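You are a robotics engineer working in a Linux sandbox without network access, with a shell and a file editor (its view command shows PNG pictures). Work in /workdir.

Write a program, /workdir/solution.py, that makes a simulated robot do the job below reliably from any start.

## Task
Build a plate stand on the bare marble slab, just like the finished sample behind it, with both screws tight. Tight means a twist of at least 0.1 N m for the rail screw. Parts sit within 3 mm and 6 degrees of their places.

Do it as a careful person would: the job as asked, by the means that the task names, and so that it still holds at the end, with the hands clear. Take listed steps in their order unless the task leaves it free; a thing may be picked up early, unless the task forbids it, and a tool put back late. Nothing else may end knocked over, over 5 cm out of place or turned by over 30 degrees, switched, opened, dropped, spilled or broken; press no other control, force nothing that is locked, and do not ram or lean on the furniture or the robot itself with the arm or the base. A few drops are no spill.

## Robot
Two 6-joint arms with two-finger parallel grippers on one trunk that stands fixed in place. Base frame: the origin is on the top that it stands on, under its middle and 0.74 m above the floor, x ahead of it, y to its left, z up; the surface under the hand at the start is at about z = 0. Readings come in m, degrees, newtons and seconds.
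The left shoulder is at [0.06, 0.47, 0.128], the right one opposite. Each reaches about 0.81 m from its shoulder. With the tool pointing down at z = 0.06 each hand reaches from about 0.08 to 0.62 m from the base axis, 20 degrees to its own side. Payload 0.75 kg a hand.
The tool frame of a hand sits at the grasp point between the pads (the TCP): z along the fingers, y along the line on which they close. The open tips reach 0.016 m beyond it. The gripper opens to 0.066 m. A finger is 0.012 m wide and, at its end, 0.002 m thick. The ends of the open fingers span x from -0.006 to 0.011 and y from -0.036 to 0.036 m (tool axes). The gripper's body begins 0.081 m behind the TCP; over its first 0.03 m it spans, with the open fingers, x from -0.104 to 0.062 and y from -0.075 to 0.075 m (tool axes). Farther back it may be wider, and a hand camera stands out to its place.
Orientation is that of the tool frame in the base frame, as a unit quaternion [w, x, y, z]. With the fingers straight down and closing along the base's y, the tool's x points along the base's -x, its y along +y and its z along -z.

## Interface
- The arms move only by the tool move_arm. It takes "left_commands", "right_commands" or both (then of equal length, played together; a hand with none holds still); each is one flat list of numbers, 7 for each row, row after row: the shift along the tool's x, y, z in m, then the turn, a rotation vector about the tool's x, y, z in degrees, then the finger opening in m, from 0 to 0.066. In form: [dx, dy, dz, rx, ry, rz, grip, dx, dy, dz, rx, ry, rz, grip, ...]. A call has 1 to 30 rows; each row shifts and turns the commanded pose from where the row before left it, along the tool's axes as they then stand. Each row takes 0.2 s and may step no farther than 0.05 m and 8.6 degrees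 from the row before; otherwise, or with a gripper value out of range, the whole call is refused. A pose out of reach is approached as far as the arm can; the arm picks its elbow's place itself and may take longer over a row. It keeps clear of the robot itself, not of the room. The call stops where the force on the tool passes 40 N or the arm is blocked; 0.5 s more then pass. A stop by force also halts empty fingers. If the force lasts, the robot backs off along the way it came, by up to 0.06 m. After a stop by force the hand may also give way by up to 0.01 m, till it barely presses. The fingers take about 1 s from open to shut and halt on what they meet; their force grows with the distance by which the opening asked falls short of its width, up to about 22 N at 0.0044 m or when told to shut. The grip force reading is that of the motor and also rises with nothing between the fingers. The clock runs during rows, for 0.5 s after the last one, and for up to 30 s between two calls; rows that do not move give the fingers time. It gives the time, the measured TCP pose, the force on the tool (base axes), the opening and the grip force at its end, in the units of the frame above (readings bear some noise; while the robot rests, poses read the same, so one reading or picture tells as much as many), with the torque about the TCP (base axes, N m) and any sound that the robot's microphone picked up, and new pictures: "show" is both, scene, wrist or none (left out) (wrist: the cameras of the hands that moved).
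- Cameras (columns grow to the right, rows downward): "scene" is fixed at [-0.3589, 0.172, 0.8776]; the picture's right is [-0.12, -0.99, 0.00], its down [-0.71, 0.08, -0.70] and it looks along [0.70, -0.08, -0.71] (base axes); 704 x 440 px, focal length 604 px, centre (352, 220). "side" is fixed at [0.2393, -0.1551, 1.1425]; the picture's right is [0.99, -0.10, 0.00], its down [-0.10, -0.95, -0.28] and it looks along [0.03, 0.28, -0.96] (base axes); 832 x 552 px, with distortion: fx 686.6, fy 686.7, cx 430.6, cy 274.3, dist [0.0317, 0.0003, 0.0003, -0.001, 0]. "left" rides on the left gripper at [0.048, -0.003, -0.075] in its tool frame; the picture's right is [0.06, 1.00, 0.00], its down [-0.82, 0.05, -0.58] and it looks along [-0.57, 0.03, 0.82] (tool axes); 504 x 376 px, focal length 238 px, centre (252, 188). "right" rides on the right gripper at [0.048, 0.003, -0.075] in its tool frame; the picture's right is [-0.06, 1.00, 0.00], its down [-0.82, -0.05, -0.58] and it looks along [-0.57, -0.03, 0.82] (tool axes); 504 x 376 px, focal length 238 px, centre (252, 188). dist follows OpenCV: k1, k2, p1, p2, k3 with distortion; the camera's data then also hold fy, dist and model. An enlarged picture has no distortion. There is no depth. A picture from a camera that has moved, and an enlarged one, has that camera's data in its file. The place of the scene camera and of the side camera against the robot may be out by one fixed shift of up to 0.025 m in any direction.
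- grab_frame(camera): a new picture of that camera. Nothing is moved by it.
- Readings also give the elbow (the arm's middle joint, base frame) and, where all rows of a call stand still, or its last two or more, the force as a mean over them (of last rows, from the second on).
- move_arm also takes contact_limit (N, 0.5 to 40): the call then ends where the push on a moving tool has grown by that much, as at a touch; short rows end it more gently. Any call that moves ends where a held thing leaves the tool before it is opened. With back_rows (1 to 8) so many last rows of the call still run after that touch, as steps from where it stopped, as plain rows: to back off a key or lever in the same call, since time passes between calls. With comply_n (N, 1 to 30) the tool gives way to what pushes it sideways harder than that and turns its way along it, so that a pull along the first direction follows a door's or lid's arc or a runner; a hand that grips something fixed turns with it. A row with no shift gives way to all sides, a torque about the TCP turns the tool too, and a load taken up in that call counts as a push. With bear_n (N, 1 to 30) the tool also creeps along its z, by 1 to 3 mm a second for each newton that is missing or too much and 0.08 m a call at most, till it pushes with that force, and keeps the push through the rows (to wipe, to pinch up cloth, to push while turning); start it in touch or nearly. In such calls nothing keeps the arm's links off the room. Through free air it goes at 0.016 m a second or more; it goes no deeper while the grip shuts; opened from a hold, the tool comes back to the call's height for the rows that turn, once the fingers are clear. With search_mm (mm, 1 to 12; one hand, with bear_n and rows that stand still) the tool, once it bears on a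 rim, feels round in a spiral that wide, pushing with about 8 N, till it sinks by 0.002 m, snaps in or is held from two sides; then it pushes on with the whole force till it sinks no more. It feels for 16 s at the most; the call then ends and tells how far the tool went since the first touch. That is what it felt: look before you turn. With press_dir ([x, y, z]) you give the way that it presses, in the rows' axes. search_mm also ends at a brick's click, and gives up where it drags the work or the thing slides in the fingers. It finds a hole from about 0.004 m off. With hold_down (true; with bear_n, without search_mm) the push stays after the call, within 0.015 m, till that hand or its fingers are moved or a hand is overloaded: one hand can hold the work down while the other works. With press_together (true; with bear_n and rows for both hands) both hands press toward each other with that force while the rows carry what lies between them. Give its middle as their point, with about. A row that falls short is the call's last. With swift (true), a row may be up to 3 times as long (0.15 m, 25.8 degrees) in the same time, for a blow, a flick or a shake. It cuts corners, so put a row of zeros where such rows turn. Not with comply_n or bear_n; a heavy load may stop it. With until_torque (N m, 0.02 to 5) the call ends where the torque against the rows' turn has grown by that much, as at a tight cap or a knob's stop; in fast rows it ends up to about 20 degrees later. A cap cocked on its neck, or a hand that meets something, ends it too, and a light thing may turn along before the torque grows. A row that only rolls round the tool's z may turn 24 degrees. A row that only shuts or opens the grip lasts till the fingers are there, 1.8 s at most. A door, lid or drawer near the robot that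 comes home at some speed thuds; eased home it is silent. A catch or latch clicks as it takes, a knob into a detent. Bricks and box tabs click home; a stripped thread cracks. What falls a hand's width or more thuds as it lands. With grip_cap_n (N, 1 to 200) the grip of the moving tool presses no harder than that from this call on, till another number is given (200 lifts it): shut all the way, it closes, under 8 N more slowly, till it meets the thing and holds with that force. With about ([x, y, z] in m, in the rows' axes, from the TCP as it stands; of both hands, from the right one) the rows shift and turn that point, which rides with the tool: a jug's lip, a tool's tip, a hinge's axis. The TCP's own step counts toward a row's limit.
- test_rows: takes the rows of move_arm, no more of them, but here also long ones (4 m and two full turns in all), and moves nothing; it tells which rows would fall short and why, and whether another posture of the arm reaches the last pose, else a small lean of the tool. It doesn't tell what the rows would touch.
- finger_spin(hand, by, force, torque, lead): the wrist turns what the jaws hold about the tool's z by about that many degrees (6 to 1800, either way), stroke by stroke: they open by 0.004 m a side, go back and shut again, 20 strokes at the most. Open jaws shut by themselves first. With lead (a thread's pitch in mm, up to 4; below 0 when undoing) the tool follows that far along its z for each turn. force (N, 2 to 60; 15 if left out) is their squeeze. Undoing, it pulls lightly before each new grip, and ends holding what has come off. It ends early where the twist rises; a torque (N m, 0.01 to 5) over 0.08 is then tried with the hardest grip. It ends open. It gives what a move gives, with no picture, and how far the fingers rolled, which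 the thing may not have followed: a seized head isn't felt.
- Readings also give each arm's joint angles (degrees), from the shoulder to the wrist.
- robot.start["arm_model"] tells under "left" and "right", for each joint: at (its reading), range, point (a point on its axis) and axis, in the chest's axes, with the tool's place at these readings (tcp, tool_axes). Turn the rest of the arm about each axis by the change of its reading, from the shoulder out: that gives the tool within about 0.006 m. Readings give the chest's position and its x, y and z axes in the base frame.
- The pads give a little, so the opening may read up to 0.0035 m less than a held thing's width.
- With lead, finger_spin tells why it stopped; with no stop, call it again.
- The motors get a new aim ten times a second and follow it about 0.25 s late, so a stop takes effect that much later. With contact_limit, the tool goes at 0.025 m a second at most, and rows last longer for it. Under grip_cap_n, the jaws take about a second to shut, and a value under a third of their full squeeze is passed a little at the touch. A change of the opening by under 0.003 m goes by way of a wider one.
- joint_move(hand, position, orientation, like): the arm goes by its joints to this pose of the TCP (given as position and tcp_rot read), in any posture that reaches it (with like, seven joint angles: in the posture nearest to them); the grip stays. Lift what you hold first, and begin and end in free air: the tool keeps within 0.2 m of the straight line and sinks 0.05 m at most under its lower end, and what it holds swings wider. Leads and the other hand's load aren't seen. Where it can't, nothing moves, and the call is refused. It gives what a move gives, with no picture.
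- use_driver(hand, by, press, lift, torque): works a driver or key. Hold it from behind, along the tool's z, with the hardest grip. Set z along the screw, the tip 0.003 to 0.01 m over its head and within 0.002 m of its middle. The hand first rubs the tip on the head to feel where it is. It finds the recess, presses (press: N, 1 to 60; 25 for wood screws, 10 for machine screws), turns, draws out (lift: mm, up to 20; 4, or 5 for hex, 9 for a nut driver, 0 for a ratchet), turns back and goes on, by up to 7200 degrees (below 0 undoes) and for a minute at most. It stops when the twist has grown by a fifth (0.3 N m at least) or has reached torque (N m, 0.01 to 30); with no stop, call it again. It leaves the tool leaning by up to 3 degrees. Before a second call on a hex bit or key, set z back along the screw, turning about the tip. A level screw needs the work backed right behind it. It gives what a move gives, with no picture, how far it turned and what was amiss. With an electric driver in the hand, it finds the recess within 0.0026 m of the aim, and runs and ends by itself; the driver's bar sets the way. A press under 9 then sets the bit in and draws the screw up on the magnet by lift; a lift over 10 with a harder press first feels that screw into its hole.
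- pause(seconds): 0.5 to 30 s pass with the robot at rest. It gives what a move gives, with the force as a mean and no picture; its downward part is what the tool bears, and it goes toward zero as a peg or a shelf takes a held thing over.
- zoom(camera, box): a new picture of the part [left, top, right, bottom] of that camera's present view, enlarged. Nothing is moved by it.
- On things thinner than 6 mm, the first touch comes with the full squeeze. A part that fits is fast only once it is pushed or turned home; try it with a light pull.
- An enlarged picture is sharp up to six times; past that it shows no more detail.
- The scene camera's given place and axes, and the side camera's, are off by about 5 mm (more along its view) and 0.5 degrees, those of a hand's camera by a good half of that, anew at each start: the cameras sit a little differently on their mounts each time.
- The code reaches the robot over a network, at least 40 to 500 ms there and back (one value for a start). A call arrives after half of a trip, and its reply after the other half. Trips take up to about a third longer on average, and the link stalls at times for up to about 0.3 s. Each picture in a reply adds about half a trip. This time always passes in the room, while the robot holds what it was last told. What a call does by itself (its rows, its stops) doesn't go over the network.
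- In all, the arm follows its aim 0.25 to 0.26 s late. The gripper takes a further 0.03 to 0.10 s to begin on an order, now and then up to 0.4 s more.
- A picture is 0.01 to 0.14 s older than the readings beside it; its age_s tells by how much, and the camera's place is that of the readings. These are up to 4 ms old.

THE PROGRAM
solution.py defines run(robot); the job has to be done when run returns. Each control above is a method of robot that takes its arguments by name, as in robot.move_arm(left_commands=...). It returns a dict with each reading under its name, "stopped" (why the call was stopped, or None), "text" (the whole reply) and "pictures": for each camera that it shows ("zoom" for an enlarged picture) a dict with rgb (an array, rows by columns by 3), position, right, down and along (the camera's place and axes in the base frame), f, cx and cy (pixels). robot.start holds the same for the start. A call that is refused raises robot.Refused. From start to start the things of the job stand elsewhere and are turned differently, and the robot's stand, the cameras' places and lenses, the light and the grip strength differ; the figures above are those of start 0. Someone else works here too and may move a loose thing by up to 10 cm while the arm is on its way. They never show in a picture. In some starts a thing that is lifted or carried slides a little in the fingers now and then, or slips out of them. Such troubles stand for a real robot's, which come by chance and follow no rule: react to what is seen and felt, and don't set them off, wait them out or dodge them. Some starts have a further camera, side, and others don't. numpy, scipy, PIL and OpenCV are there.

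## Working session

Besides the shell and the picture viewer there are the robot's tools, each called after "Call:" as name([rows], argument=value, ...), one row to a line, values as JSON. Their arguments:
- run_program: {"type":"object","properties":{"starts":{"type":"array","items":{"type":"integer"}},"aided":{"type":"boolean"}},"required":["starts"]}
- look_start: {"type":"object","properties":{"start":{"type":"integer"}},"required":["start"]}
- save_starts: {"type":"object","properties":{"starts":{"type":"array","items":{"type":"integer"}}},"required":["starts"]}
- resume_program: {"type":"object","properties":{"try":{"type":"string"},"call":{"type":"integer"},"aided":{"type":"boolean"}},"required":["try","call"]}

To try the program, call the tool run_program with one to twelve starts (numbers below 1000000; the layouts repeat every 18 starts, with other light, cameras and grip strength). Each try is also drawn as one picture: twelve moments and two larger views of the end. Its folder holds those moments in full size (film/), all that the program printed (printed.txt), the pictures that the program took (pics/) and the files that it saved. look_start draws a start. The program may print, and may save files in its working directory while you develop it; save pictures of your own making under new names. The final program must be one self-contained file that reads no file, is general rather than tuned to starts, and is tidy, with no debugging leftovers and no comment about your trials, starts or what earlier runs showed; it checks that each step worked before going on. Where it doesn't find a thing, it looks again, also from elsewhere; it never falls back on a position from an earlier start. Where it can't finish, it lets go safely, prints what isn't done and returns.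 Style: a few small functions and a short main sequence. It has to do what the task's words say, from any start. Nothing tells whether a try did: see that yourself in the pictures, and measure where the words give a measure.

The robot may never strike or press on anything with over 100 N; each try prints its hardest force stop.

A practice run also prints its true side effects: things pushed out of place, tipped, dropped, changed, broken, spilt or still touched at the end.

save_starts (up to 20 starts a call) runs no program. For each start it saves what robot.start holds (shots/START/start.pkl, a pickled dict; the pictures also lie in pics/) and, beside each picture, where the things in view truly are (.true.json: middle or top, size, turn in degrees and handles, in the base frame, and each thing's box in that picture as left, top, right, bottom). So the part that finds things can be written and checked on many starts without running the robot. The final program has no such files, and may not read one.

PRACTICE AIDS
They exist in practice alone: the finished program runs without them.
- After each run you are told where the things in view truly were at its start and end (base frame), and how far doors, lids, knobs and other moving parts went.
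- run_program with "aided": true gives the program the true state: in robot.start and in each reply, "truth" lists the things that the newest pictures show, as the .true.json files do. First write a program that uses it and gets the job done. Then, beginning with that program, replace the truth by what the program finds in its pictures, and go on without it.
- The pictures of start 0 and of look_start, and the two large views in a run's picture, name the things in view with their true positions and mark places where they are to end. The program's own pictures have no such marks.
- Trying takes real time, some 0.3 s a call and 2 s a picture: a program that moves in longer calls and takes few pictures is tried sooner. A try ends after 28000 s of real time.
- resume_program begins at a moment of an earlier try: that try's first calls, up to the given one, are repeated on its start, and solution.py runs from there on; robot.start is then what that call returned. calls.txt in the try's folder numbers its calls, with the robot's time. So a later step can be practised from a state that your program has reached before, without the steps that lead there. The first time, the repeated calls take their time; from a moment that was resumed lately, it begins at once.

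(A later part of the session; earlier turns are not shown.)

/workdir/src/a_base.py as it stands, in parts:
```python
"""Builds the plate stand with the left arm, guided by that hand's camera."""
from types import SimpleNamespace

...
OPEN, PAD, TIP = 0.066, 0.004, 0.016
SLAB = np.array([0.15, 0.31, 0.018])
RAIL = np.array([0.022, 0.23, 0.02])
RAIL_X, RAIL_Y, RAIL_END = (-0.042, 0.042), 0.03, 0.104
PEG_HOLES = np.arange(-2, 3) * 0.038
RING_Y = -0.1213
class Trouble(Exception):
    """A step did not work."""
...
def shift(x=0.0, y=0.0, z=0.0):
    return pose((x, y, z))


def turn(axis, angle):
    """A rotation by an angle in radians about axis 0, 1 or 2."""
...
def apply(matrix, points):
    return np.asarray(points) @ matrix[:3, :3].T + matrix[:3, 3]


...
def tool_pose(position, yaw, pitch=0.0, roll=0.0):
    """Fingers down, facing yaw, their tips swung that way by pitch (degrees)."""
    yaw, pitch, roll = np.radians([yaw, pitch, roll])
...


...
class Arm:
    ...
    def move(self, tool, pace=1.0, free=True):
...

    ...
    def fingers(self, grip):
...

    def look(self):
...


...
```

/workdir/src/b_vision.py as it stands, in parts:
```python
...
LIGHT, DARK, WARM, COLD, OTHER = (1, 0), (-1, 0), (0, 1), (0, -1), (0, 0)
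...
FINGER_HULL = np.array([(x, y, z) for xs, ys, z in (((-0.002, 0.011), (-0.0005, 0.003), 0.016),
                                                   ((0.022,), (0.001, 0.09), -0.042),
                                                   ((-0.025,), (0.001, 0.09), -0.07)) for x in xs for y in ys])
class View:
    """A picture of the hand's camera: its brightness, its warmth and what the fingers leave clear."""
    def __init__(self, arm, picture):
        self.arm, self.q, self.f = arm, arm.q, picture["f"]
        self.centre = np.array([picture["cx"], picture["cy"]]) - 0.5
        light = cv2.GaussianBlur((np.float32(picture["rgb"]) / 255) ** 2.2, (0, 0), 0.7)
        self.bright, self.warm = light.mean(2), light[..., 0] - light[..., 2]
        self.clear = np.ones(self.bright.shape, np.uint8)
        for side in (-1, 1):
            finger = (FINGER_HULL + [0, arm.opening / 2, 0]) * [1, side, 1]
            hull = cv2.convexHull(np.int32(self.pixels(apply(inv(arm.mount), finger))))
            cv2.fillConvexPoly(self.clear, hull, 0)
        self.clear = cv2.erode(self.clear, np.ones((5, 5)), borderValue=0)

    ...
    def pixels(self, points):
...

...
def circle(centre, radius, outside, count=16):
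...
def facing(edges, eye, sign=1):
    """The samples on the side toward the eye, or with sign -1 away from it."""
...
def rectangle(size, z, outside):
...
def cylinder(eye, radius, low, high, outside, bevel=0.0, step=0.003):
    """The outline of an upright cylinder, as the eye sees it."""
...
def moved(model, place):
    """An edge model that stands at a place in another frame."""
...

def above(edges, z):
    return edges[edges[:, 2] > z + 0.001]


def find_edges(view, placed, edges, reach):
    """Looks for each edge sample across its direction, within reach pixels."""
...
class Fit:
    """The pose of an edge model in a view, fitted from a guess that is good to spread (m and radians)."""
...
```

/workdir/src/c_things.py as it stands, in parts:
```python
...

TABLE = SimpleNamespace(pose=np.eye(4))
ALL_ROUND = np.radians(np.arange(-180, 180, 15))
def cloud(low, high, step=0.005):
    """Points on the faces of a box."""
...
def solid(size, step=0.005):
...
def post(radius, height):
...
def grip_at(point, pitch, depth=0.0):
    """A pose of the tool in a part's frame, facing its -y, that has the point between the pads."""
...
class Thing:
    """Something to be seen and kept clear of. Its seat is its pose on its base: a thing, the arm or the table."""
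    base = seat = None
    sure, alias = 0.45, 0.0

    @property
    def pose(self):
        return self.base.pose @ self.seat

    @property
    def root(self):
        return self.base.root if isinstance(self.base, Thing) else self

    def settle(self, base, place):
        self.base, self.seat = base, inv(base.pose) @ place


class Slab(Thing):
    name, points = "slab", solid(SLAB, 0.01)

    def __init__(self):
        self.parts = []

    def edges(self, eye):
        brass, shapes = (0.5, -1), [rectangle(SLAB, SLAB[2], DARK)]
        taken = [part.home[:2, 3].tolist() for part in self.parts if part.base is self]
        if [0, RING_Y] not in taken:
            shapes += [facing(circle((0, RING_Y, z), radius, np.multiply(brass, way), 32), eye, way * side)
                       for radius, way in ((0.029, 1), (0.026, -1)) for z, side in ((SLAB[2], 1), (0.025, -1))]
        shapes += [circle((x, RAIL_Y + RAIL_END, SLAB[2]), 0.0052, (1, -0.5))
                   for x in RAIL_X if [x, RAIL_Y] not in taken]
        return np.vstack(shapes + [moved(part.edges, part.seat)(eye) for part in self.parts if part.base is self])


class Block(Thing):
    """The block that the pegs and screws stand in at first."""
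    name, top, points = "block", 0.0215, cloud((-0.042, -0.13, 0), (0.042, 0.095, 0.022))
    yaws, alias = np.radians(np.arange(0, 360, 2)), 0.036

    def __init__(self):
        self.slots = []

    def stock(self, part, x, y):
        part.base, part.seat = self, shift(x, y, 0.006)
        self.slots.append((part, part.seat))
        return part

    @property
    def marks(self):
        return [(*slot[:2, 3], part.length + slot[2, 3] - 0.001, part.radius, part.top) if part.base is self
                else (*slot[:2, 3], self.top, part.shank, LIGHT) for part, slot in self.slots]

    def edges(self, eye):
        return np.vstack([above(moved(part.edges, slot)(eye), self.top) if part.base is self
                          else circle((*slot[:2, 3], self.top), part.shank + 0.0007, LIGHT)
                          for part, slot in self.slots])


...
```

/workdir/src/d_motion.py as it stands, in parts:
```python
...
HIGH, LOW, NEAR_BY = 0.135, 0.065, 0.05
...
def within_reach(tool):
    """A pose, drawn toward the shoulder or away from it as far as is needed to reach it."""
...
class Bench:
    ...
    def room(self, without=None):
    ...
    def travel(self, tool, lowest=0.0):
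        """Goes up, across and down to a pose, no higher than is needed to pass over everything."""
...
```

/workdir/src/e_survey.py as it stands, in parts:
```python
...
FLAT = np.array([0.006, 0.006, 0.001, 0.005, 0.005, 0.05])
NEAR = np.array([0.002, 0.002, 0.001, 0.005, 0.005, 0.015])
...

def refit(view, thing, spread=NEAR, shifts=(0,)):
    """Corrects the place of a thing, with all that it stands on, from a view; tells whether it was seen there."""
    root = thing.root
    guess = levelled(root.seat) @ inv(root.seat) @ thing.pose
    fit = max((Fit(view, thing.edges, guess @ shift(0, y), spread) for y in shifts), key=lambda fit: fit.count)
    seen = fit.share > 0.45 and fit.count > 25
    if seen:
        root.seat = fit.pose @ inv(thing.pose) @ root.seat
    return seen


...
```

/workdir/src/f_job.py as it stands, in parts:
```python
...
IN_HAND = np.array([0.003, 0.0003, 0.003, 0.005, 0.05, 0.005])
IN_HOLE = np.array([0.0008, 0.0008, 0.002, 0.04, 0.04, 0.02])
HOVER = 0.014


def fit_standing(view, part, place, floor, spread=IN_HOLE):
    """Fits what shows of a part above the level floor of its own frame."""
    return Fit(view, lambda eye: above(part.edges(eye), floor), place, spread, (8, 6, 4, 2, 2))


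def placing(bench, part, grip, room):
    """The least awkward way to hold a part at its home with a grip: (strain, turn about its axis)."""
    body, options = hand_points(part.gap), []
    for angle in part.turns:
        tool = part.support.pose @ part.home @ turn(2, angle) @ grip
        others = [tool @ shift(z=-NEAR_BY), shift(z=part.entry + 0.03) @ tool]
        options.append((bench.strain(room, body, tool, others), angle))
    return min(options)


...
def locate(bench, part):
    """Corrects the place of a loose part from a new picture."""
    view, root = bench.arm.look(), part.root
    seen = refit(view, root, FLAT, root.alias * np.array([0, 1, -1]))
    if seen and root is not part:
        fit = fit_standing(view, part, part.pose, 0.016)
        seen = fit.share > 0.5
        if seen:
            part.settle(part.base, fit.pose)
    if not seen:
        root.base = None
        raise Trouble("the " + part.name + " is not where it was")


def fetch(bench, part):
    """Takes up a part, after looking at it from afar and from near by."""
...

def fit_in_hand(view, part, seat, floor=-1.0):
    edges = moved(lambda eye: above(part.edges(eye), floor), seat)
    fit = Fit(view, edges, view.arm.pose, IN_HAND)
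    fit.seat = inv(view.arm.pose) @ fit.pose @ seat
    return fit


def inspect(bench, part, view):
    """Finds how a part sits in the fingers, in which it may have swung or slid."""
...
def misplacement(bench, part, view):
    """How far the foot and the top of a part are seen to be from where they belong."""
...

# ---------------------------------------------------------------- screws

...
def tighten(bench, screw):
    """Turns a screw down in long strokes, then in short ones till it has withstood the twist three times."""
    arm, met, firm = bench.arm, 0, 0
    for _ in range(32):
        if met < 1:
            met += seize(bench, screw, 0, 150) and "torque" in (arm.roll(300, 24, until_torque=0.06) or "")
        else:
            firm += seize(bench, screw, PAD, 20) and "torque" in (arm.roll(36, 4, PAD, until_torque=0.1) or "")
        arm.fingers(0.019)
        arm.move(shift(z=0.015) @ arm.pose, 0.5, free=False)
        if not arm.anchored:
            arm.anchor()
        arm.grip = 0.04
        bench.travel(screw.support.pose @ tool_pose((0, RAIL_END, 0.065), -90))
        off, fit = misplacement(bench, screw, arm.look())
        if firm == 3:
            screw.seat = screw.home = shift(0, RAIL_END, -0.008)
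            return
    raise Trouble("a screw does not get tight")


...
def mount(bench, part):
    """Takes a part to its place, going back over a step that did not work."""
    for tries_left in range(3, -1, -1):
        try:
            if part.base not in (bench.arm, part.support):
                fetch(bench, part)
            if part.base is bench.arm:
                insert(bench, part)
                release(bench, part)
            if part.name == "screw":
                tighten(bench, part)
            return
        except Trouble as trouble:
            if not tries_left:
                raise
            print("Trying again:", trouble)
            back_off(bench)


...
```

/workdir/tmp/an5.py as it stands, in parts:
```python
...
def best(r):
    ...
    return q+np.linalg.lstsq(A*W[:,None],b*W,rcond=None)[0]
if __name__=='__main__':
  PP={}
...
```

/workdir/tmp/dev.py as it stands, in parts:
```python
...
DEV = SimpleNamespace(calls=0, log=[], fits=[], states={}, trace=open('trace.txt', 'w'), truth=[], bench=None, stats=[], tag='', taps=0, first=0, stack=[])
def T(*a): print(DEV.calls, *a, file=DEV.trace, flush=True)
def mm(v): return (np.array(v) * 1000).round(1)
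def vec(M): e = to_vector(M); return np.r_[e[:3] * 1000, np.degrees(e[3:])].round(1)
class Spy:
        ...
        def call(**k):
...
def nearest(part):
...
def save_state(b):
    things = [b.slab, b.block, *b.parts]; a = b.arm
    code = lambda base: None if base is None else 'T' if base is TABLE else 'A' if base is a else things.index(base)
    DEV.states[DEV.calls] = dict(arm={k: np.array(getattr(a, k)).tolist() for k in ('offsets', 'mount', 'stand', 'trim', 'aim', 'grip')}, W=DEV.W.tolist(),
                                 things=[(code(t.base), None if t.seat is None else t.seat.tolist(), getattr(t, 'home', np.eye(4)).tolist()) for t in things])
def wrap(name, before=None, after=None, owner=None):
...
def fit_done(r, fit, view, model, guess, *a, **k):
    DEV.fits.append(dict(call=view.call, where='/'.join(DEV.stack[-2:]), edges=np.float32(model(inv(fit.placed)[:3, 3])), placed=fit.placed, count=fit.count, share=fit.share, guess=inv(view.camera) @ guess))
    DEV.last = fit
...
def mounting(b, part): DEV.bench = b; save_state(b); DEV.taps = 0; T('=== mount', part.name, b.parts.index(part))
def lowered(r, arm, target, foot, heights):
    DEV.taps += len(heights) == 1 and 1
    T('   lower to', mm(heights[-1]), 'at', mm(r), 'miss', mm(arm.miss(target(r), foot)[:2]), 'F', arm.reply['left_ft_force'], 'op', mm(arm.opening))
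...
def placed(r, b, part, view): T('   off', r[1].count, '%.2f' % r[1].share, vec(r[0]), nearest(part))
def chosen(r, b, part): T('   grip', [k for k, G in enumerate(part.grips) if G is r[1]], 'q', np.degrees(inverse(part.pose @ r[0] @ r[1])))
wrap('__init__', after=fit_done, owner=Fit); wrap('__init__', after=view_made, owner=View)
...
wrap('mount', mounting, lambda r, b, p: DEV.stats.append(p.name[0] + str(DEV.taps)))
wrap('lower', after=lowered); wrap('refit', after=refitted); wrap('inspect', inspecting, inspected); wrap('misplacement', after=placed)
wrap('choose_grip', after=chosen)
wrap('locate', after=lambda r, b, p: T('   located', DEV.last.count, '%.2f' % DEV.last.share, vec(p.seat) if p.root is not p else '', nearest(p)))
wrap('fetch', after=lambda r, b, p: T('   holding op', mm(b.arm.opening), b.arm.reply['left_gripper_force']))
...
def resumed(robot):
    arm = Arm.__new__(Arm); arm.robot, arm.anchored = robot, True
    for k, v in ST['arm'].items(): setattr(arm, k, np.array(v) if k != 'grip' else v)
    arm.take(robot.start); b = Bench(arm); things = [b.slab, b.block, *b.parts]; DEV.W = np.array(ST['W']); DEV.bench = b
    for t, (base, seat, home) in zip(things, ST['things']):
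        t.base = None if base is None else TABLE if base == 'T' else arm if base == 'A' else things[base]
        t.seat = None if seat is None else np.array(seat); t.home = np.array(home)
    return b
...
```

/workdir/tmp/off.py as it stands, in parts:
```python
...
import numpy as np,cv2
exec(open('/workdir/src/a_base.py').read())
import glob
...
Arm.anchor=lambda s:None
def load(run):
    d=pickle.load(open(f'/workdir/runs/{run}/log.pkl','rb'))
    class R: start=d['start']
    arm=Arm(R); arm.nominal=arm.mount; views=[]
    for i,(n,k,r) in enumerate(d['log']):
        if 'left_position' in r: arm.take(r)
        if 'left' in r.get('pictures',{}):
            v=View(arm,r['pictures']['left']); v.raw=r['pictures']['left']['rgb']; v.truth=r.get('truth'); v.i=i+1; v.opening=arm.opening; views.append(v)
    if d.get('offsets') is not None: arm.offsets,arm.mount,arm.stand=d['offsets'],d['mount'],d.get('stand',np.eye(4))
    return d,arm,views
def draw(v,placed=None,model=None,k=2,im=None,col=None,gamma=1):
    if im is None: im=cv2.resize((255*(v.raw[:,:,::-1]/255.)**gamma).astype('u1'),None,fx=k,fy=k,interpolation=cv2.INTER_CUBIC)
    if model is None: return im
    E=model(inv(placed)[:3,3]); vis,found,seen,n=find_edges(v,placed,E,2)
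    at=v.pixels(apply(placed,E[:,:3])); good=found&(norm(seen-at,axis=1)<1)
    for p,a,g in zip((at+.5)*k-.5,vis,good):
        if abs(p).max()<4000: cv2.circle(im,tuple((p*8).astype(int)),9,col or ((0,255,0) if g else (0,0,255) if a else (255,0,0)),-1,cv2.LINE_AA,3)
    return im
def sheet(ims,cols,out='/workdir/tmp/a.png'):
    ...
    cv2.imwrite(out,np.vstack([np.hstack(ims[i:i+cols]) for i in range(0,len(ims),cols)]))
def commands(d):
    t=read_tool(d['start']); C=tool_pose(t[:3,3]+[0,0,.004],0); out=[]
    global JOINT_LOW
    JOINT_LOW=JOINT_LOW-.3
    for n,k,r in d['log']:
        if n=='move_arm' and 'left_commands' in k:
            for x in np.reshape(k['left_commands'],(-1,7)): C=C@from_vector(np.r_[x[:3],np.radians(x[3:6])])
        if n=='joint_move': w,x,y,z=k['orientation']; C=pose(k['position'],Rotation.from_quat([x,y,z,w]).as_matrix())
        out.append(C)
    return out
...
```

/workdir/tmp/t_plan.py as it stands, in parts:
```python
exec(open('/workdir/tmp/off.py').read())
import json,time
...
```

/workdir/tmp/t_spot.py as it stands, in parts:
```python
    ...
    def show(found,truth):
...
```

```bash
cd /workdir; cat runs/021_start0/trace.txt | cut -c1-200; cat > tmp/show.py <<'E'
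#!/usr/bin/env python3
"""show.py RUN cols scale call[:where][@x,y,w] ... -> tmp/a.png with the best fit of each kind in these calls"""
import sys,pickle,glob,numpy as np,cv2
exec(open('/workdir/tmp/off.py').read().split('def load(')[0])
def view_of(run,d,call,base=0):
    f=sorted(glob.glob(f'/workdir/runs/{run}/pics/*_left.png')); calls=[i+1 for i,l in enumerate(d['log']) if 'view' in l[2]]
    f=f[len(f)-len(calls)+calls.index(call)]
    m=d['log'][call-1][2]['view']; rgb=cv2.imread(f)[:,:,::-1]
    arm=SimpleNamespace(q=m['q'],opening=m['opening'],mount=m['mount'],pose=m['camera']@inv(m['mount'])); arm.tool_at=lambda q:arm.pose
    v=View(arm,dict(rgb=rgb,f=m['f'],cx=m['centre'][0]+.5,cy=m['centre'][1]+.5)); v.raw=rgb; return v
exec('def draw'+open('/workdir/tmp/off.py').read().split('def draw')[1].split('def commands')[0])
if __name__=='__main__':
    ims=[]; run=sys.argv[1]; k0=float(sys.argv[3])
    for a in sys.argv[4:]:
        if '/' in a: run,a=a.split('/')
        run=glob.glob(f'/workdir/runs/{run}*')[0].split('/')[-1]
        d=pickle.load(open(f'/workdir/runs/{run}/log.pkl','rb'))
        a,_,box=a.partition('@'); call,_,where=a.partition(':'); call=int(call); v=view_of(run,d,call); best={}
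        k=k0
        if box: x,y,w=map(int,box.split(',')); k=k0*504/w
        for f in d['fits']:
            if f['call']==call and where in f['where'] and f['count']>=best.get(f['where'],f)['count']: best[f['where']]=f
        im=draw(v,k=k,gamma=.85)
        for f in best.values(): im=draw(v,f['placed'],lambda e:f['edges'],k=k,im=im)
        if box: im=im[max(0,int((y-w*.373)*k)):int((y+w*.373)*k),max(0,int((x-w/2)*k)):int((x+w/2)*k)].copy()
        cv2.putText(im,run[:3]+' '+str(call),(4,16),0,.6,(0,255,255),2); ims.append(im)
    sheet(ims,int(sys.argv[2]))
E
chmod +x tmp/show.py; ls runs/021_start0/pics | head -5;  ls runs/021_start0/pics | wc -l
```

```text
20 calibrated [ 0.  -0.2 -0.2  2.6  1.4  3.7] [339.5  -6.2   0.    0.    0.   -0.8] misfit 0.54 n 9
28 survey beaker [478.9 121.1   0. ] rail [551.2 365.    6.4] rail [403.2 307.  178.9] block [233.4 335.4  13.2]
28 === mount beaker 0
29    grip [0] q [ 38.6  25.7  94.4   7.2  28.2 -11.8]
32    refit beaker True 78 0.49 [-0.4 -0.   0.5  0.   0.   0. ]
32    located 78 0.49  true [487. 129.] z[ 0. 85.] tilt 0 yaw -62.0
34    refit beaker True 85 0.53 [ 0.9 -0.2  0.5  0.  -0.3  0. ]
34    located 85 0.53  true [487. 129.] z[ 0. 85.] tilt 0 yaw -62.0
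39    holding op 48.5 22.0
42    in hand 81 0.72 [ 0.1  0.1  0.1  0.5  0.  -0. ] true [330. -31.] z[ 68. 154.] tilt 1 yaw -79.0
42    refit slab False 66 0.40 [-0.1 -0.3 -0.1  0.  -0.1 -0. ]
45    refit slab False 42 0.40 [-0.3  0.3  0.1 -0.  -0.1  0. ]
47    lower to 2.0 at 0.6 miss [-0.4  0.9] F [1.1, -0.9, 3.9] op 48.5
49    lower to -1.0 at 0.8 miss [ 0.7 -1.2] F [-2.5, 6.4, 5.4] op 48.5
54    refit slab True 151 0.65 [-0.2 -0.1  0.4  0.1  0.1 -0. ]
54    off 101 0.75 [ 0.6 -0.5 -0.1 -0.2 -0.3  0. ] true [ 350. -121.] z[ 18. 103.] tilt 0 yaw -77.0
54 === mount rail 1
55    grip [5] q [  5.6  33.5  81.5  13.2  63.  -83.8]
59    refit rail True 171 0.96 [-0.1 -0.1  0.9 -0.  -0.   0.1]
59    located 152 0.67  true [556. 374.] z[ 0. 20.] tilt 0 yaw -83.0
61    refit rail True 167 0.95 [-0.   0.   1.   0.1 -0.   0.1]
61    located 158 0.70  true [556. 374.] z[ 0. 20.] tilt 0 yaw -83.0
66    holding op 21.4 22.1
70    in hand 142 0.90 [-0.1  0.3  0.1  0.3 -0.  -0.1] true [350.  29.] z[76. 97.] tilt 0 yaw -90.0
70    refit slab True 143 0.65 [ 0.3 -1.9  0.  -0.   0.   0.1]
72    refit slab True 80 0.70 [-0.1 -0.1  0.2 -0.  -0.1 -0.1]
74    lower to 7.0 at 10.1 miss [ 0.1 -0.3] F [0.2, -0.1, 3.2] op 21.4
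76    lower to -1.0 at 6.5 miss [ 0.6 -0.1] F [-0.7, 1.6, 11.5] op 21.2
81    refit slab True 234 0.52 [-0.3 -0.1 -0.2  0.   0.1 -0. ]
81    off 112 0.64 [ 0.6 -1.2  6.7 -3.2 -0.  -0.1] true [393.  28.] z[18. 53.] tilt 4 yaw -90.0
81 TROUBLE in release : the rail is not home
84 === mount rail 2
85    grip [0] q [ 20.   14.1 114.3  15.2  48.7 -80.9]
89    refit rail True 161 0.95 [-0.1  0.   0.6  0.  -0.   0. ]
89    located 107 0.80  true [410. 314.] z[ 0. 20.] tilt 0 yaw 90.0
91    refit rail True 157 0.95 [-0.2  0.1  0.8 -0.1  0.   0. ]
91    located 105 0.80  true [410. 314.] z[ 0. 20.] tilt 0 yaw 90.0
96    holding op 21.6 21.7
99    in hand 134 0.91 [-0.   0.  -0.2 -0.1 -0.   0. ] true [348.  28.] z[74. 96.] tilt 0 yaw 90.0
99    refit slab True 154 0.55 [ 0.5  0.2 -0.   0.   0.   0.2]
101    refit slab False 60 0.40 [ 0.   1.4  0.1  0.1 -0.  -0.1]
103    lower to 7.0 at 6.1 miss [0.8 2.3] F [-0.3, 1.4, 3.3] op 21.6
106    lower to -1.0 at -0.1 miss [1.4 1.6] F [-6.7, 13.2, 3.0] op 21.6
111    refit slab True 315 0.63 [ 0.9  1.4  0.6  0.2  0.2 -0.8]
111    off 150 0.90 [-0.  -0.1 -0.2 -0.1  0.1 -0.1] true [310.  30.] z[18. 38.] tilt 0 yaw 89.0
111 === mount screw 3
112    grip [0] q [ 46.6   3.8 122.1  -0.   54.2 149.8]
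116    refit block True 384 0.59 [-0.3 -1.3  0.9  0.1 -0.  -0. ]
116 TROUBLE in locate : the screw is not where it was
128 survey block [233.  334.7  13.2]
129    grip [0] q [ 46.7   3.8 122.   -0.   54.2 150. ]
132    refit block True 398 0.61 [ 0.3 -1.   1.2  0.2 -0.1 -0.2]
132 TROUBLE in locate : the screw is not where it was
145 survey block [233.1 335.   13.2]
146    grip [0] q [ 46.7   3.8 122.1  -0.   54.2 149.9]
149    refit block True 395 0.60 [ 0.2 -1.3  1.2  0.2 -0.2 -0.2]
149 TROUBLE in locate : the screw is not where it was
161 survey block [233.1 334.9  13.1]
162    grip [0] q [ 46.7   3.8 122.   -0.   54.2 149.9]
165    refit block True 375 0.56 [ 0.2 -0.9  1.   0.1 -0.2 -0. ]
165 TROUBLE in locate : the screw is not where it was
000_left.json
000_left.png
000_right.json
000_right.png
000_scene.json
96
```

```bash
cd /workdir; tmp/show.py 021 3 1.1 32 34 42 45 70 72 81 101 116:locate
```

```text
(no output)
```

View /workdir/tmp/a.png

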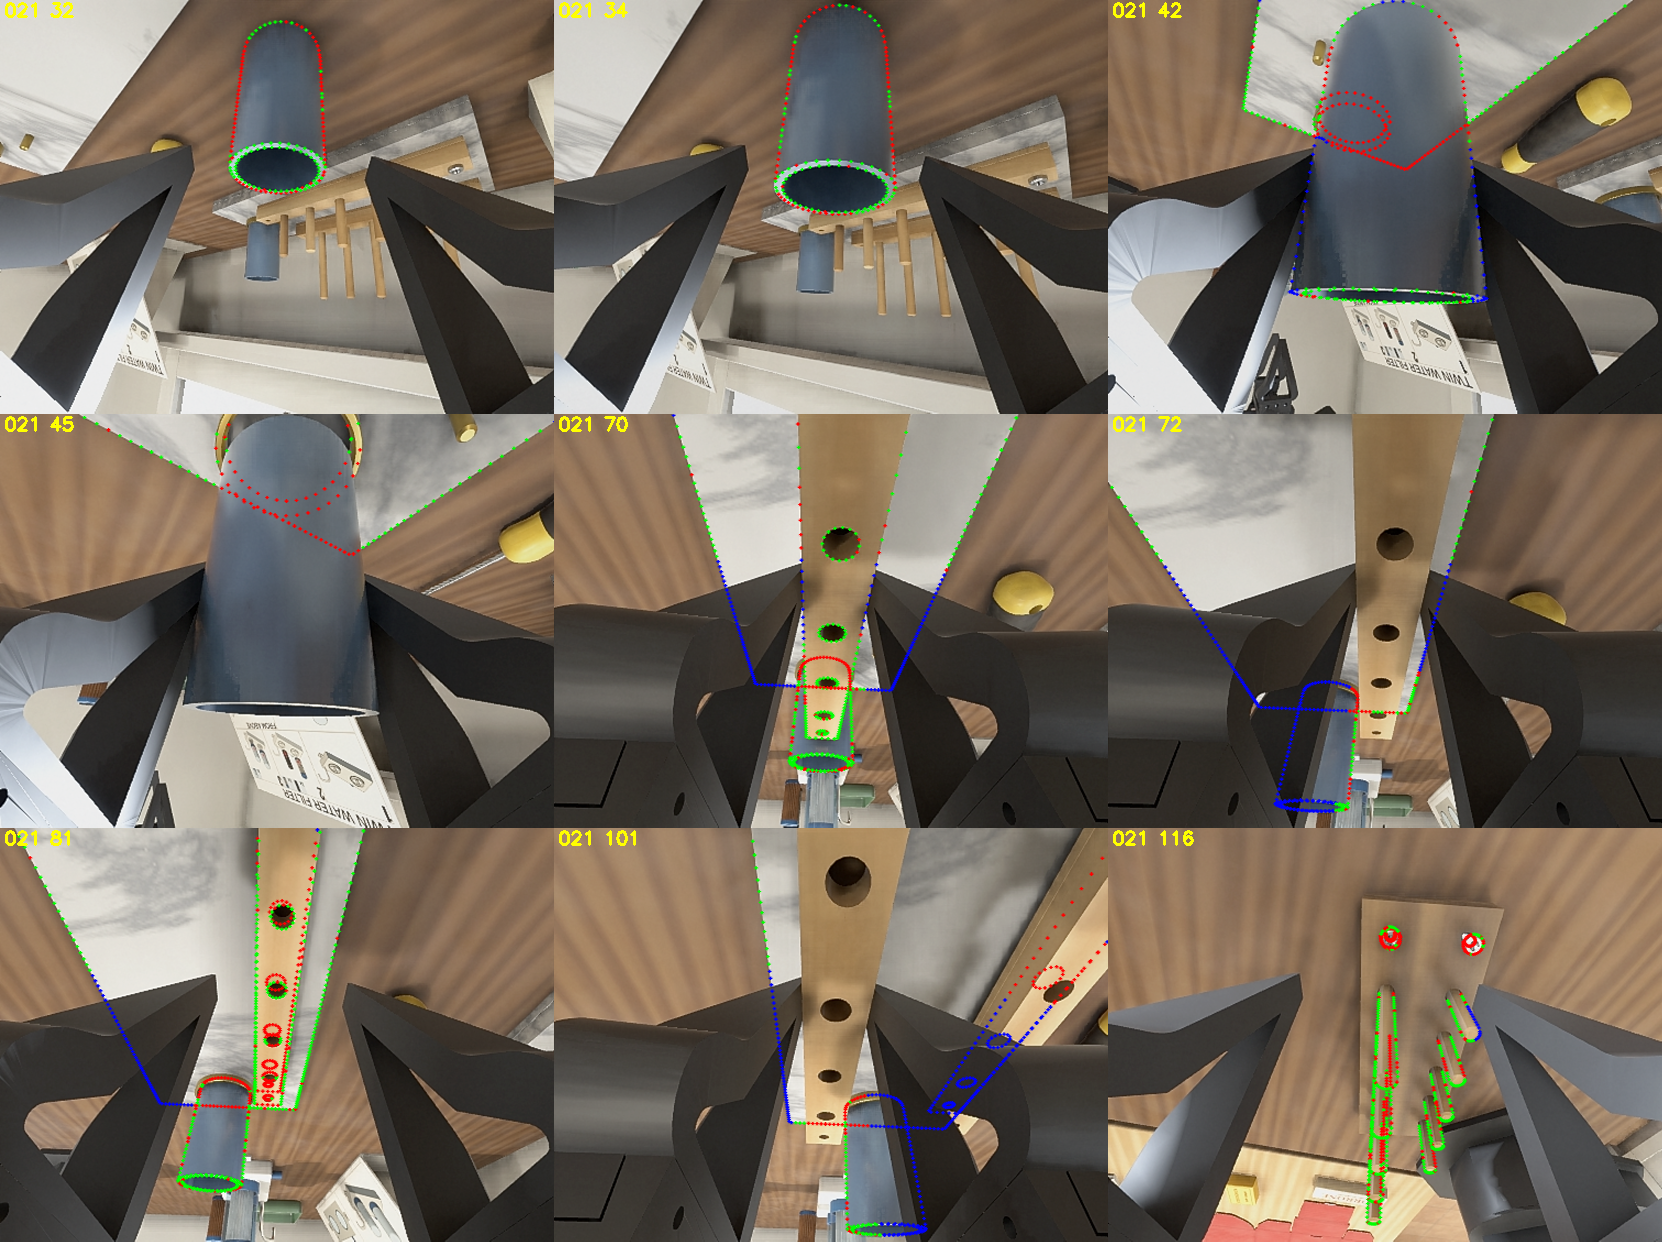

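```bash
cd /workdir; cat > tmp/an25.py <<'E'
__name__='x'
exec(open('/workdir/tmp/show.py').read())
run='021_start0'; d=pickle.load(open(f'/workdir/runs/{run}/log.pkl','rb'))
for call in (32,34,42,54):
    v=view_of(run,d,call); f=max([f for f in d['fits'] if f['call']==call and len(f['edges'])<200 and (call in (32,34) or 'refit' not in f['where'])],key=lambda f:f['count'])
    E=f['edges']; vis,fo,seen,n=find_edges(v,f['placed'],E,4); at=v.pixels(apply(f['placed'],E[:,:3])); e=((seen-at)*n).sum(1); depth=apply(f['placed'],E[:,:3])[:,2]
    e=np.where(fo,e*depth/v.f*1000,np.nan); print(call,f['where'])
    print(' L',e[:27:2].round(1)); print(' R',e[27:54:2].round(1)); print(' ends',e[54:104:3].round(1)); print(' rim',e[104:124:2].round(1),e[124::4].round(1))
E
python3 tmp/an25.py; tmp/show.py 021 2 1.5 34:none@255,100,270 54:none@255,100,270
```

```text
32 locate/refit
 L [-1.4 -1.1  0.1  nan -1.  -0.3 -0.6 -0.3 -0.7 -0.6 -0.9 -0.7 -1.  -0.9]
 R [ nan -1.4  nan -0.7 -0.8 -1.2  nan -0.7  nan -0.9 -0.7 -0.8 -0.9 -1.1]
 ends [-1.1 -0.6  0.1  0.2  0.  -0.   0.  -1.4  0.4  0.4 -0.3 -2.4 -1.3 -1.1 -0.7 -0.9 -0. ]
 rim [-0.  -0.  -0.   0.   0.   0.1 -0.   nan  0.2  0.2] [ 0.   0.1  0.  -0.  -0.   0.  -0.1 -0.1  0. ]
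34 locate/refit
 L [-1.2 -1.4 -1.1 -0.8 -1.1 -0.1 -0.4 -0.5 -0.7  nan  nan -0.7 -0.7 -0.4]
 R [ nan  nan -0.7 -0.4 -0.6  nan -0.3 -0.   nan -0.3 -0.1 -0.4 -0.5 -1. ]
 ends [-1.1 -0.1  nan  0.   0.7  0.8 -0.2  0.3  nan  0.3  0.1 -1.8 -1.1 -0.8 -0.6 -0.8  0.3]
 rim [ 0.7  nan  0.  -0.  -0.1  0.   0.1  0.2 -0.  -0. ] [-0.   0.   0.   0.1  0.   0.4  0.1  0.1 -0. ]
42 insert/inspect
 L [ 0.1 -0.2  nan -0.4  0.2 -0.3 -0.2  nan  nan  nan  nan  nan  nan  nan]
 R [-0.8 -0.6 -0.5 -0.2 -0.6 -0.6  nan  nan  nan  nan  nan  nan  nan  nan]
 ends [ 0.5  nan  0.   nan -0.1 -0.  -0.6  nan  nan -0.3 -0.1  0.  -0.1  0.  -0.  -0.1  nan]
 rim [ nan -0.   0.   0.   0.   0.1  nan  nan  0.   nan] [ 0.  -0.  -0.1  0.  -0.   0.  -0.  -0.  -0. ]
54 release/misplacement
 L [ 2.1  1.2  0.1 -0.6 -0.3 -0.6 -0.3 -0.  -0.3 -0.1 -0.2 -0.3  0.   2.2]
 R [ 1.5 -0.8 -0.5 -0.4 -0.5 -0.3  0.  -0.5 -0.   0.   0.   0.  -0.1  0.1]
 ends [ 0.2  0.2  0.  -0.2 -0.7 -0.6 -0.5 -0.7  0.3 -0.1  0.1 -0.1  0.   0.   0.   0.   0. ]
 rim [ 0.  -0.   0.   0.  -0.   0.1  0.2  0.1  0.2  0. ] [ 0.  -0.1 -0.1]
```

View /workdir/tmp/a.png

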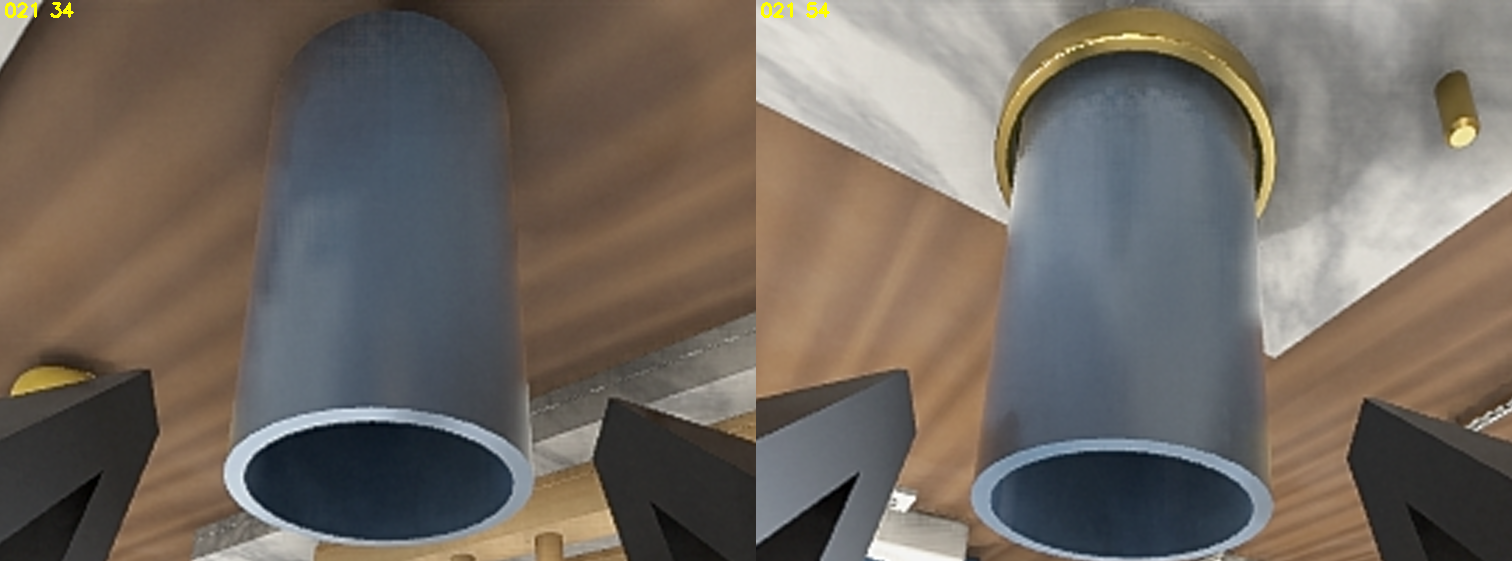

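```bash
cd /workdir; python3 - <<'E'
v=open('src/b_vision.py').read()
a=v.index("        self.clear = np.ones(self.bright.shape"); b=v.index("    @property\n    def camera")
v=v[:a]+'''        self.clear = cv2.erode(np.ones(self.bright.shape, np.uint8), np.ones((5, 5)), borderValue=0)
        finger = FINGER_HULL + [0, arm.opening / 2, 0]
        self.clear = self.without(apply(arm.pose, finger * [1, side, 1]) for side in (-1, 1)).clear

    def without(self, bodies):
        """The same view, with all blanked out that these bodies of points may hide."""
        view, hidden = copy(self), np.zeros_like(self.clear)
        for points in (apply(inv(self.camera), body) for body in bodies):
            if (points[:, 2] > 0).any():
                cv2.fillConvexPoly(hidden, cv2.convexHull(np.int32(self.pixels(points))), 1)
        view.clear = self.clear & (1 - cv2.dilate(hidden, np.ones((5, 5))))
        return view

'''+v[b:]
v=v.replace('''def above(edges, z):
    return edges[edges[:, 2] > z + 0.001]
''','''def above(model, place, z):
    """What is left of an edge model that stands at a place, above the level z there."""
    def edges(eye):
        samples = model(eye)
        return samples[apply(place, samples[:, :3])[:, 2] > z + 0.001]
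    return edges
''')
open('src/b_vision.py','w').write(v)
s=open('src/a_base.py').read()
s=s.replace("from types import","from copy import copy\nfrom types import")
open('src/a_base.py','w').write(s)

s=open('src/c_things.py').read()
s=s[:s.index("class Slab(Thing)")].replace("TABLE = SimpleNamespace(pose=np.eye(4))","TABLE = SimpleNamespace(pose=np.eye(4), top=0.0)")+'''class Slab(Thing):
    name, top, points = "slab", SLAB[2], solid(SLAB, 0.01)

    def edges(self, eye):
        ring = [facing(circle((0, RING_Y, z), radius, np.multiply((0.5, -1), way), 32), eye, way * side)
                for radius, way in ((0.029, 1), (0.026, -1)) for z, side in ((self.top, 1), (0.025, -1))]
        inserts = [circle((x, RAIL_Y + RAIL_END, self.top), 0.0052, (1, -0.5)) for x in RAIL_X]
        return np.vstack([rectangle(SLAB, self.top, DARK), *ring, *inserts])


class Block(Thing):
    """The block that the pegs and screws stand in at first."""
    name, top, points = "block", 0.0215, cloud((-0.042, -0.13, 0), (0.042, 0.095, 0.022))
    yaws, alias = np.radians(np.arange(0, 360, 2)), 0.036

    def __init__(self):
        self.slots = []

    def stock(self, part, x, y):
        part.base, part.seat = self, shift(x, y, 0.006)
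        self.slots.append((part, part.seat))
        return part

    @property
    def marks(self):
        return [(*slot[:2, 3], part.length + slot[2, 3] - 0.001, part.radius, part.surround) if part.base is self
                else (*slot[:2, 3], self.top, part.shank, LIGHT) for part, slot in self.slots]

    def edges(self, eye):
        return np.vstack([moved(above(part.edges, slot, self.top), slot)(eye) if part.base is self
                          else circle((*slot[:2, 3], self.top), part.shank + 0.0007, LIGHT)
                          for part, slot in self.slots])


class Part(Thing):
    """A part of the stand. Its foot meets the rim of its place at the height entry over its home on its support."""
    spins = turns = ALL_ROUND
    foot, swings, vantage, placed = (0, 0, 0), False, None, False

    def __init__(self, support, home):
        self.support, self.home = support, home

    @property
    def height(self):
        return apply(inv(self.support.pose @ self.home) @ self.pose, self.foot)[2]


class Beaker(Part):
    name, width, gap, entry, sure = "beaker", 0.0487, OPEN, 0.008, 0.2
    points, yaws = post(0.025, 0.085), [0]
    grips = [grip_at((0, 0, z), pitch) for z, pitch in ((0.05, 32), (0.05, 42), (0.06, 20))]
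    marks = [(0, 0, z, 0.025, WARM) for z in (0.085, 0.04, 0.001)]

    def edges(self, eye):
        wall = cylinder(eye, 0.0245, 0, 0.085, (0.5, 1), 0.0015)
        return np.vstack([wall[wall[:, 2] < 0.083], facing(circle((0, 0, 0.085), 0.025, DARK, 40), eye),
                          facing(circle((0, 0, 0.085), 0.025, OTHER, 40), eye, -1),
                          circle((0, 0, 0.085), 0.0218, LIGHT, 40)])


class Rail(Part):
    name, width, gap, entry, top, alias = "rail", 0.0216, 0.033, 0.014, RAIL[2], 0.038
    points, foot, swings, vantage = solid(RAIL), (0, -RAIL_END, 0), True, tool_pose((0, 0.085, 0.125), -90, 5)
    spins, turns, yaws = (0, np.pi), (0,), np.radians(np.arange(0, 180, 2))
    grips = [grip_at((0, y, 0.021 + abs(pitch) / 15000), pitch)
             for y in (0, 0.02, -0.02, 0.04, -0.04) for pitch in (12, 0, 25, -12, 40)]
    holes = [(y, 0.00515) for y in PEG_HOLES] + [(y, 0.0033) for y in (-RAIL_END, RAIL_END)]
    marks = [(0, y, RAIL[2], radius, LIGHT) for y, radius in holes]

    def edges(self, eye):
        return np.vstack([rectangle(RAIL, self.top, COLD), *(circle((0, y, self.top), r, WARM) for y, r in self.holes)])


class Screw(Part):
    name, width, gap, entry = "screw", 0.0098, 0.022, 0.022
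    length, radius, shank, surround = 0.032, 0.0055, 0.003, WARM
    points, turns, swings, vantage = post(0.0055, 0.032), (0,), True, tool_pose((0, 0, 0.062), -90)
    grips = [grip_at((0, 0, 0.03), pitch, 0.012) for pitch in (0, 15, -15, 30)]

    def edges(self, eye):
        return np.vstack([cylinder(eye, self.shank, 0, 0.024, WARM, 0.0006, 0.0015),
                          cylinder(eye, self.radius, 0.028, self.length, WARM, 0.0008, 0.001)])


class Peg(Part):
    name, width, gap, entry = "peg", 0.0086, 0.024, 0.015
    radius, shank, surround = 0.005, 0.005, DARK

    def __init__(self, support, home, length):
        super().__init__(support, home)
        self.length, self.points = length, post(self.radius, length)
        self.grips = [grip_at((0, 0, length - 0.015), pitch) for pitch in (25, 12, 0, 35, -15)]

    def edges(self, eye):
        return cylinder(eye, self.radius, 0, self.length, OTHER, 0.002)


'''
open('src/c_things.py','w').write(s)

s=open('src/e_survey.py').read()
s=s.replace("def refit(view, thing, spread=NEAR, shifts=(0,)):","def refit(bench, view, thing, spread=NEAR, shifts=(0,)):")
s=s.replace('''    root = thing.root
    guess =''','''    root = thing.root
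    view = view.without(apply(part.pose, part.points) for part in bench.parts
                        if part is not thing and part.root.base and (part.root is not thing or thing is bench.slab))
    guess =''')
open('src/e_survey.py','w').write(s)

s=open('src/f_job.py').read()
a=s.index("def fit_standing"); b=s.index("def placing")
s=s[:a]+'''def sight(part, view, spread=IN_HOLE):
    """Corrects a part's seat on its base from a view; tells whether it was seen there."""
    fit = Fit(view, above(part.edges, part.seat, part.base.top), part.pose, spread, (8, 6, 4, 2, 2))
    if fit.share > 0.5:
        part.settle(part.base, fit.pose)
    return fit.share > 0.5


'''+s[b:]
a=s.index("    seen = refit(view, root"); b=s.index("    if not seen:")
s=s[:a]+'''    seen = refit(bench, view, root, FLAT, root.alias * np.array([0, 1, -1]))
    if seen and root is not part and part.name != "screw":
        seen = sight(part, view)
'''+s[b:]
a=s.index("def fit_in_hand"); b=s.index("# ---------------------------------------------------------------- screws")
s=s[:a]+'''def inspect(part, view):
    """Finds how a part sits in the fingers, in which it may have swung or slid."""
    seats = [shift(PAD) @ turn(1, angle) @ shift(-PAD) @ part.seat @ shift(z=-slide)
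             for angle in (0, 0.07, -0.07, 0.15, -0.15) for slide in (0, 0.005)]
    model = above(part.edges, inv(part.support.pose) @ part.pose, part.support.top)
    fit, seat = max(((Fit(view, moved(model, seat), view.arm.pose, IN_HAND), seat) for seat in seats),
                    key=lambda pair: pair[0].count)
    if fit.share < 0.4:
        raise Trouble("the " + part.name + " is not seen in the fingers")
    part.settle(view.arm, fit.pose @ seat)


def lower(arm, part, target):
    """Lowers a part step by step till it is home or meets something; tells whether it has gone in."""
    arm.move(target(part.entry + 0.005), 0.4)
    for step, height in enumerate(np.linspace(part.entry - 0.005, -0.001, int(part.entry / 0.006) + 1)):
        arm.move(target(height), 0.2, free=False)
        if part.swings and step == 0:
            inspect(part, arm.look())
        if part.height > height + 0.0028:
            break
    return part.height < part.entry - 0.005


def insert(bench, part):
    """Brings the held part into its place, trying a little farther round each time that it lands on the rim."""
    arm, nudge = bench.arm, np.eye(4)
    angle = placing(bench, part, inv(part.seat), bench.room())[1]

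    def target(height):
        return part.support.pose @ part.home @ shift(z=height) @ nudge @ turn(2, angle) @ inv(part.seat)

    bench.travel(target(part.entry + 0.022), LOW)
    for attempt in range(16):
        view = arm.look()
        inspect(part, view)
        refit(bench, view, part.support)
        nudge = turn(2, 2.4 * attempt) @ shift(0.0004 * np.sqrt(max(attempt - 1, 0))) @ turn(2, -2.4 * attempt)
        if lower(arm, part, target):
            return
        arm.move(shift(z=0.015) @ arm.pose, 0.4)
    raise Trouble("the " + part.name + " does not go into its place")


def check(bench, part):
    """Looks at a part that was put in its place; gives how it stands relative to its home."""
    arm = bench.arm
    if part.vantage is not None:
        arm.grip = OPEN
        bench.travel(within_reach(part.support.pose @ part.home @ part.vantage))
    view = arm.look()
    refit(bench, view, part.support)
    if not sight(part, view, np.maximum(IN_HOLE, 0.002)):
        raise Trouble("the " + part.name + " is not seen in its place")
    return inv(part.home) @ part.seat


def release(bench, part):
    """Lets go of a part and looks whether it is home."""
    arm = bench.arm
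    arm.fingers(part.gap)
    part.base, part.seat = part.support, part.home
    arm.move(arm.pose @ shift(z=-0.02), 0.4, free=False)
    arm.grip = min(OPEN, part.gap + 0.015)
    arm.move(arm.pose @ shift(z=0.02 - NEAR_BY))
    if norm(check(bench, part)[:3, 3]) > 0.003:
        raise Trouble("the " + part.name + " is not home")
    part.placed = True


'''+s[b:]
s=s.replace('''        arm.grip = 0.04
        bench.travel(screw.support.pose @ tool_pose((0, RAIL_END, 0.065), -90))
        off, fit = misplacement(bench, screw, arm.look())
        if firm == 3:
            screw.seat = screw.home = shift(0, RAIL_END, -0.008)
            return
''','''        screw.seat = shift(0, RAIL_END, max(-0.008, screw.seat[2, 3] - 0.0008))
        check(bench, screw)
        if firm == 3:
            return
''')
s=s.replace('''            if part.base not in (bench.arm, part.support):
                fetch(bench, part)
            if part.base is bench.arm:
                insert''','''            if not part.placed and part.base is not bench.arm:
                fetch(bench, part)
            if not part.placed:
                insert''')
s=s.replace("HOVER = 0.014\n","")
open('src/f_job.py','w').write(s)

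s=open('tmp/dev.py').read()
a=s.index("def lowered"); b=s.index("def chosen")
s=s[:a]+'''def moved_arm(r, arm, tool, *a, **k):
    p = DEV.bench and DEV.bench.held
    if p and DEV.stack[-1:] == ['lower']:
        H = inv(p.support.pose @ p.home); T('     to', mm(apply(H @ tool @ p.seat, p.foot) - p.foot), 'at', mm(apply(H @ p.pose, p.foot) - p.foot), 'F', arm.reply['left_ft_force'], 'op', mm(arm.opening))
def lowered(r, arm, part, target): DEV.taps += 1; T('   lower', r, mm(part.height))
def refitted(r, b, view, thing, *a):
    f = max(DEV.fits[-(3 if len(a) > 1 else 1):], key=lambda f: f['count'])
    T('   refit', thing.name, r, f['count'], '%.2f' % f['share'], vec(inv(f['guess']) @ f['placed']))
def inspecting(part, view): DEV.seat = part.seat
def inspected(r, part, view):
    f = max([f for f in DEV.fits if f['call'] == view.call and 'inspect' in f['where']], key=lambda f: f['count'])
    T('   in hand', f['count'], '%.2f' % f['share'], vec(inv(DEV.seat) @ part.seat), nearest(part))
def sighted(r, part, view, *a): T('   sight', r, DEV.last.count, '%.2f' % DEV.last.share, vec(inv(part.home) @ part.seat if part.base is part.support else part.seat), nearest(part))
'''+s[b:]
s=s.replace("wrap('misplacement', after=placed)","wrap('sight', after=sighted); wrap('move', after=moved_arm, owner=Arm); wrap('check')")
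s=s.replace('''wrap('locate', after=lambda r, b, p: T('   located', DEV.last.count, '%.2f' % DEV.last.share, vec(p.seat) if p.root is not p else '', nearest(p)))''',"wrap('locate')")
s=s.replace("placed=fit.placed, count","clear=np.packbits(view.clear) if 'refit' in DEV.stack[-1:] else None, placed=fit.placed, count")
s=s.replace("getattr(t, 'home', np.eye(4)).tolist())","getattr(t, 'placed', False))").replace("(base, seat, home) in","(base, seat, placed) in").replace("t.home = np.array(home)","t.placed = placed")
open('tmp/dev.py','w').write(s)
s=open('tmp/show.py').read()
s=s.replace("        for f in best.values(): im=draw(v,f['placed'],lambda e:f['edges'],k=k,im=im)","""        c0=v.clear
        for f in best.values():
            v.clear=c0 if f.get('clear') is None else np.unpackbits(f['clear'])[:c0.size].reshape(c0.shape); im=draw(v,f['placed'],lambda e:f['edges'],k=k,im=im)""")
open('tmp/show.py','w').write(s)
E
tmp/build.sh tmp/dev.py
```

```text
(no output)
```

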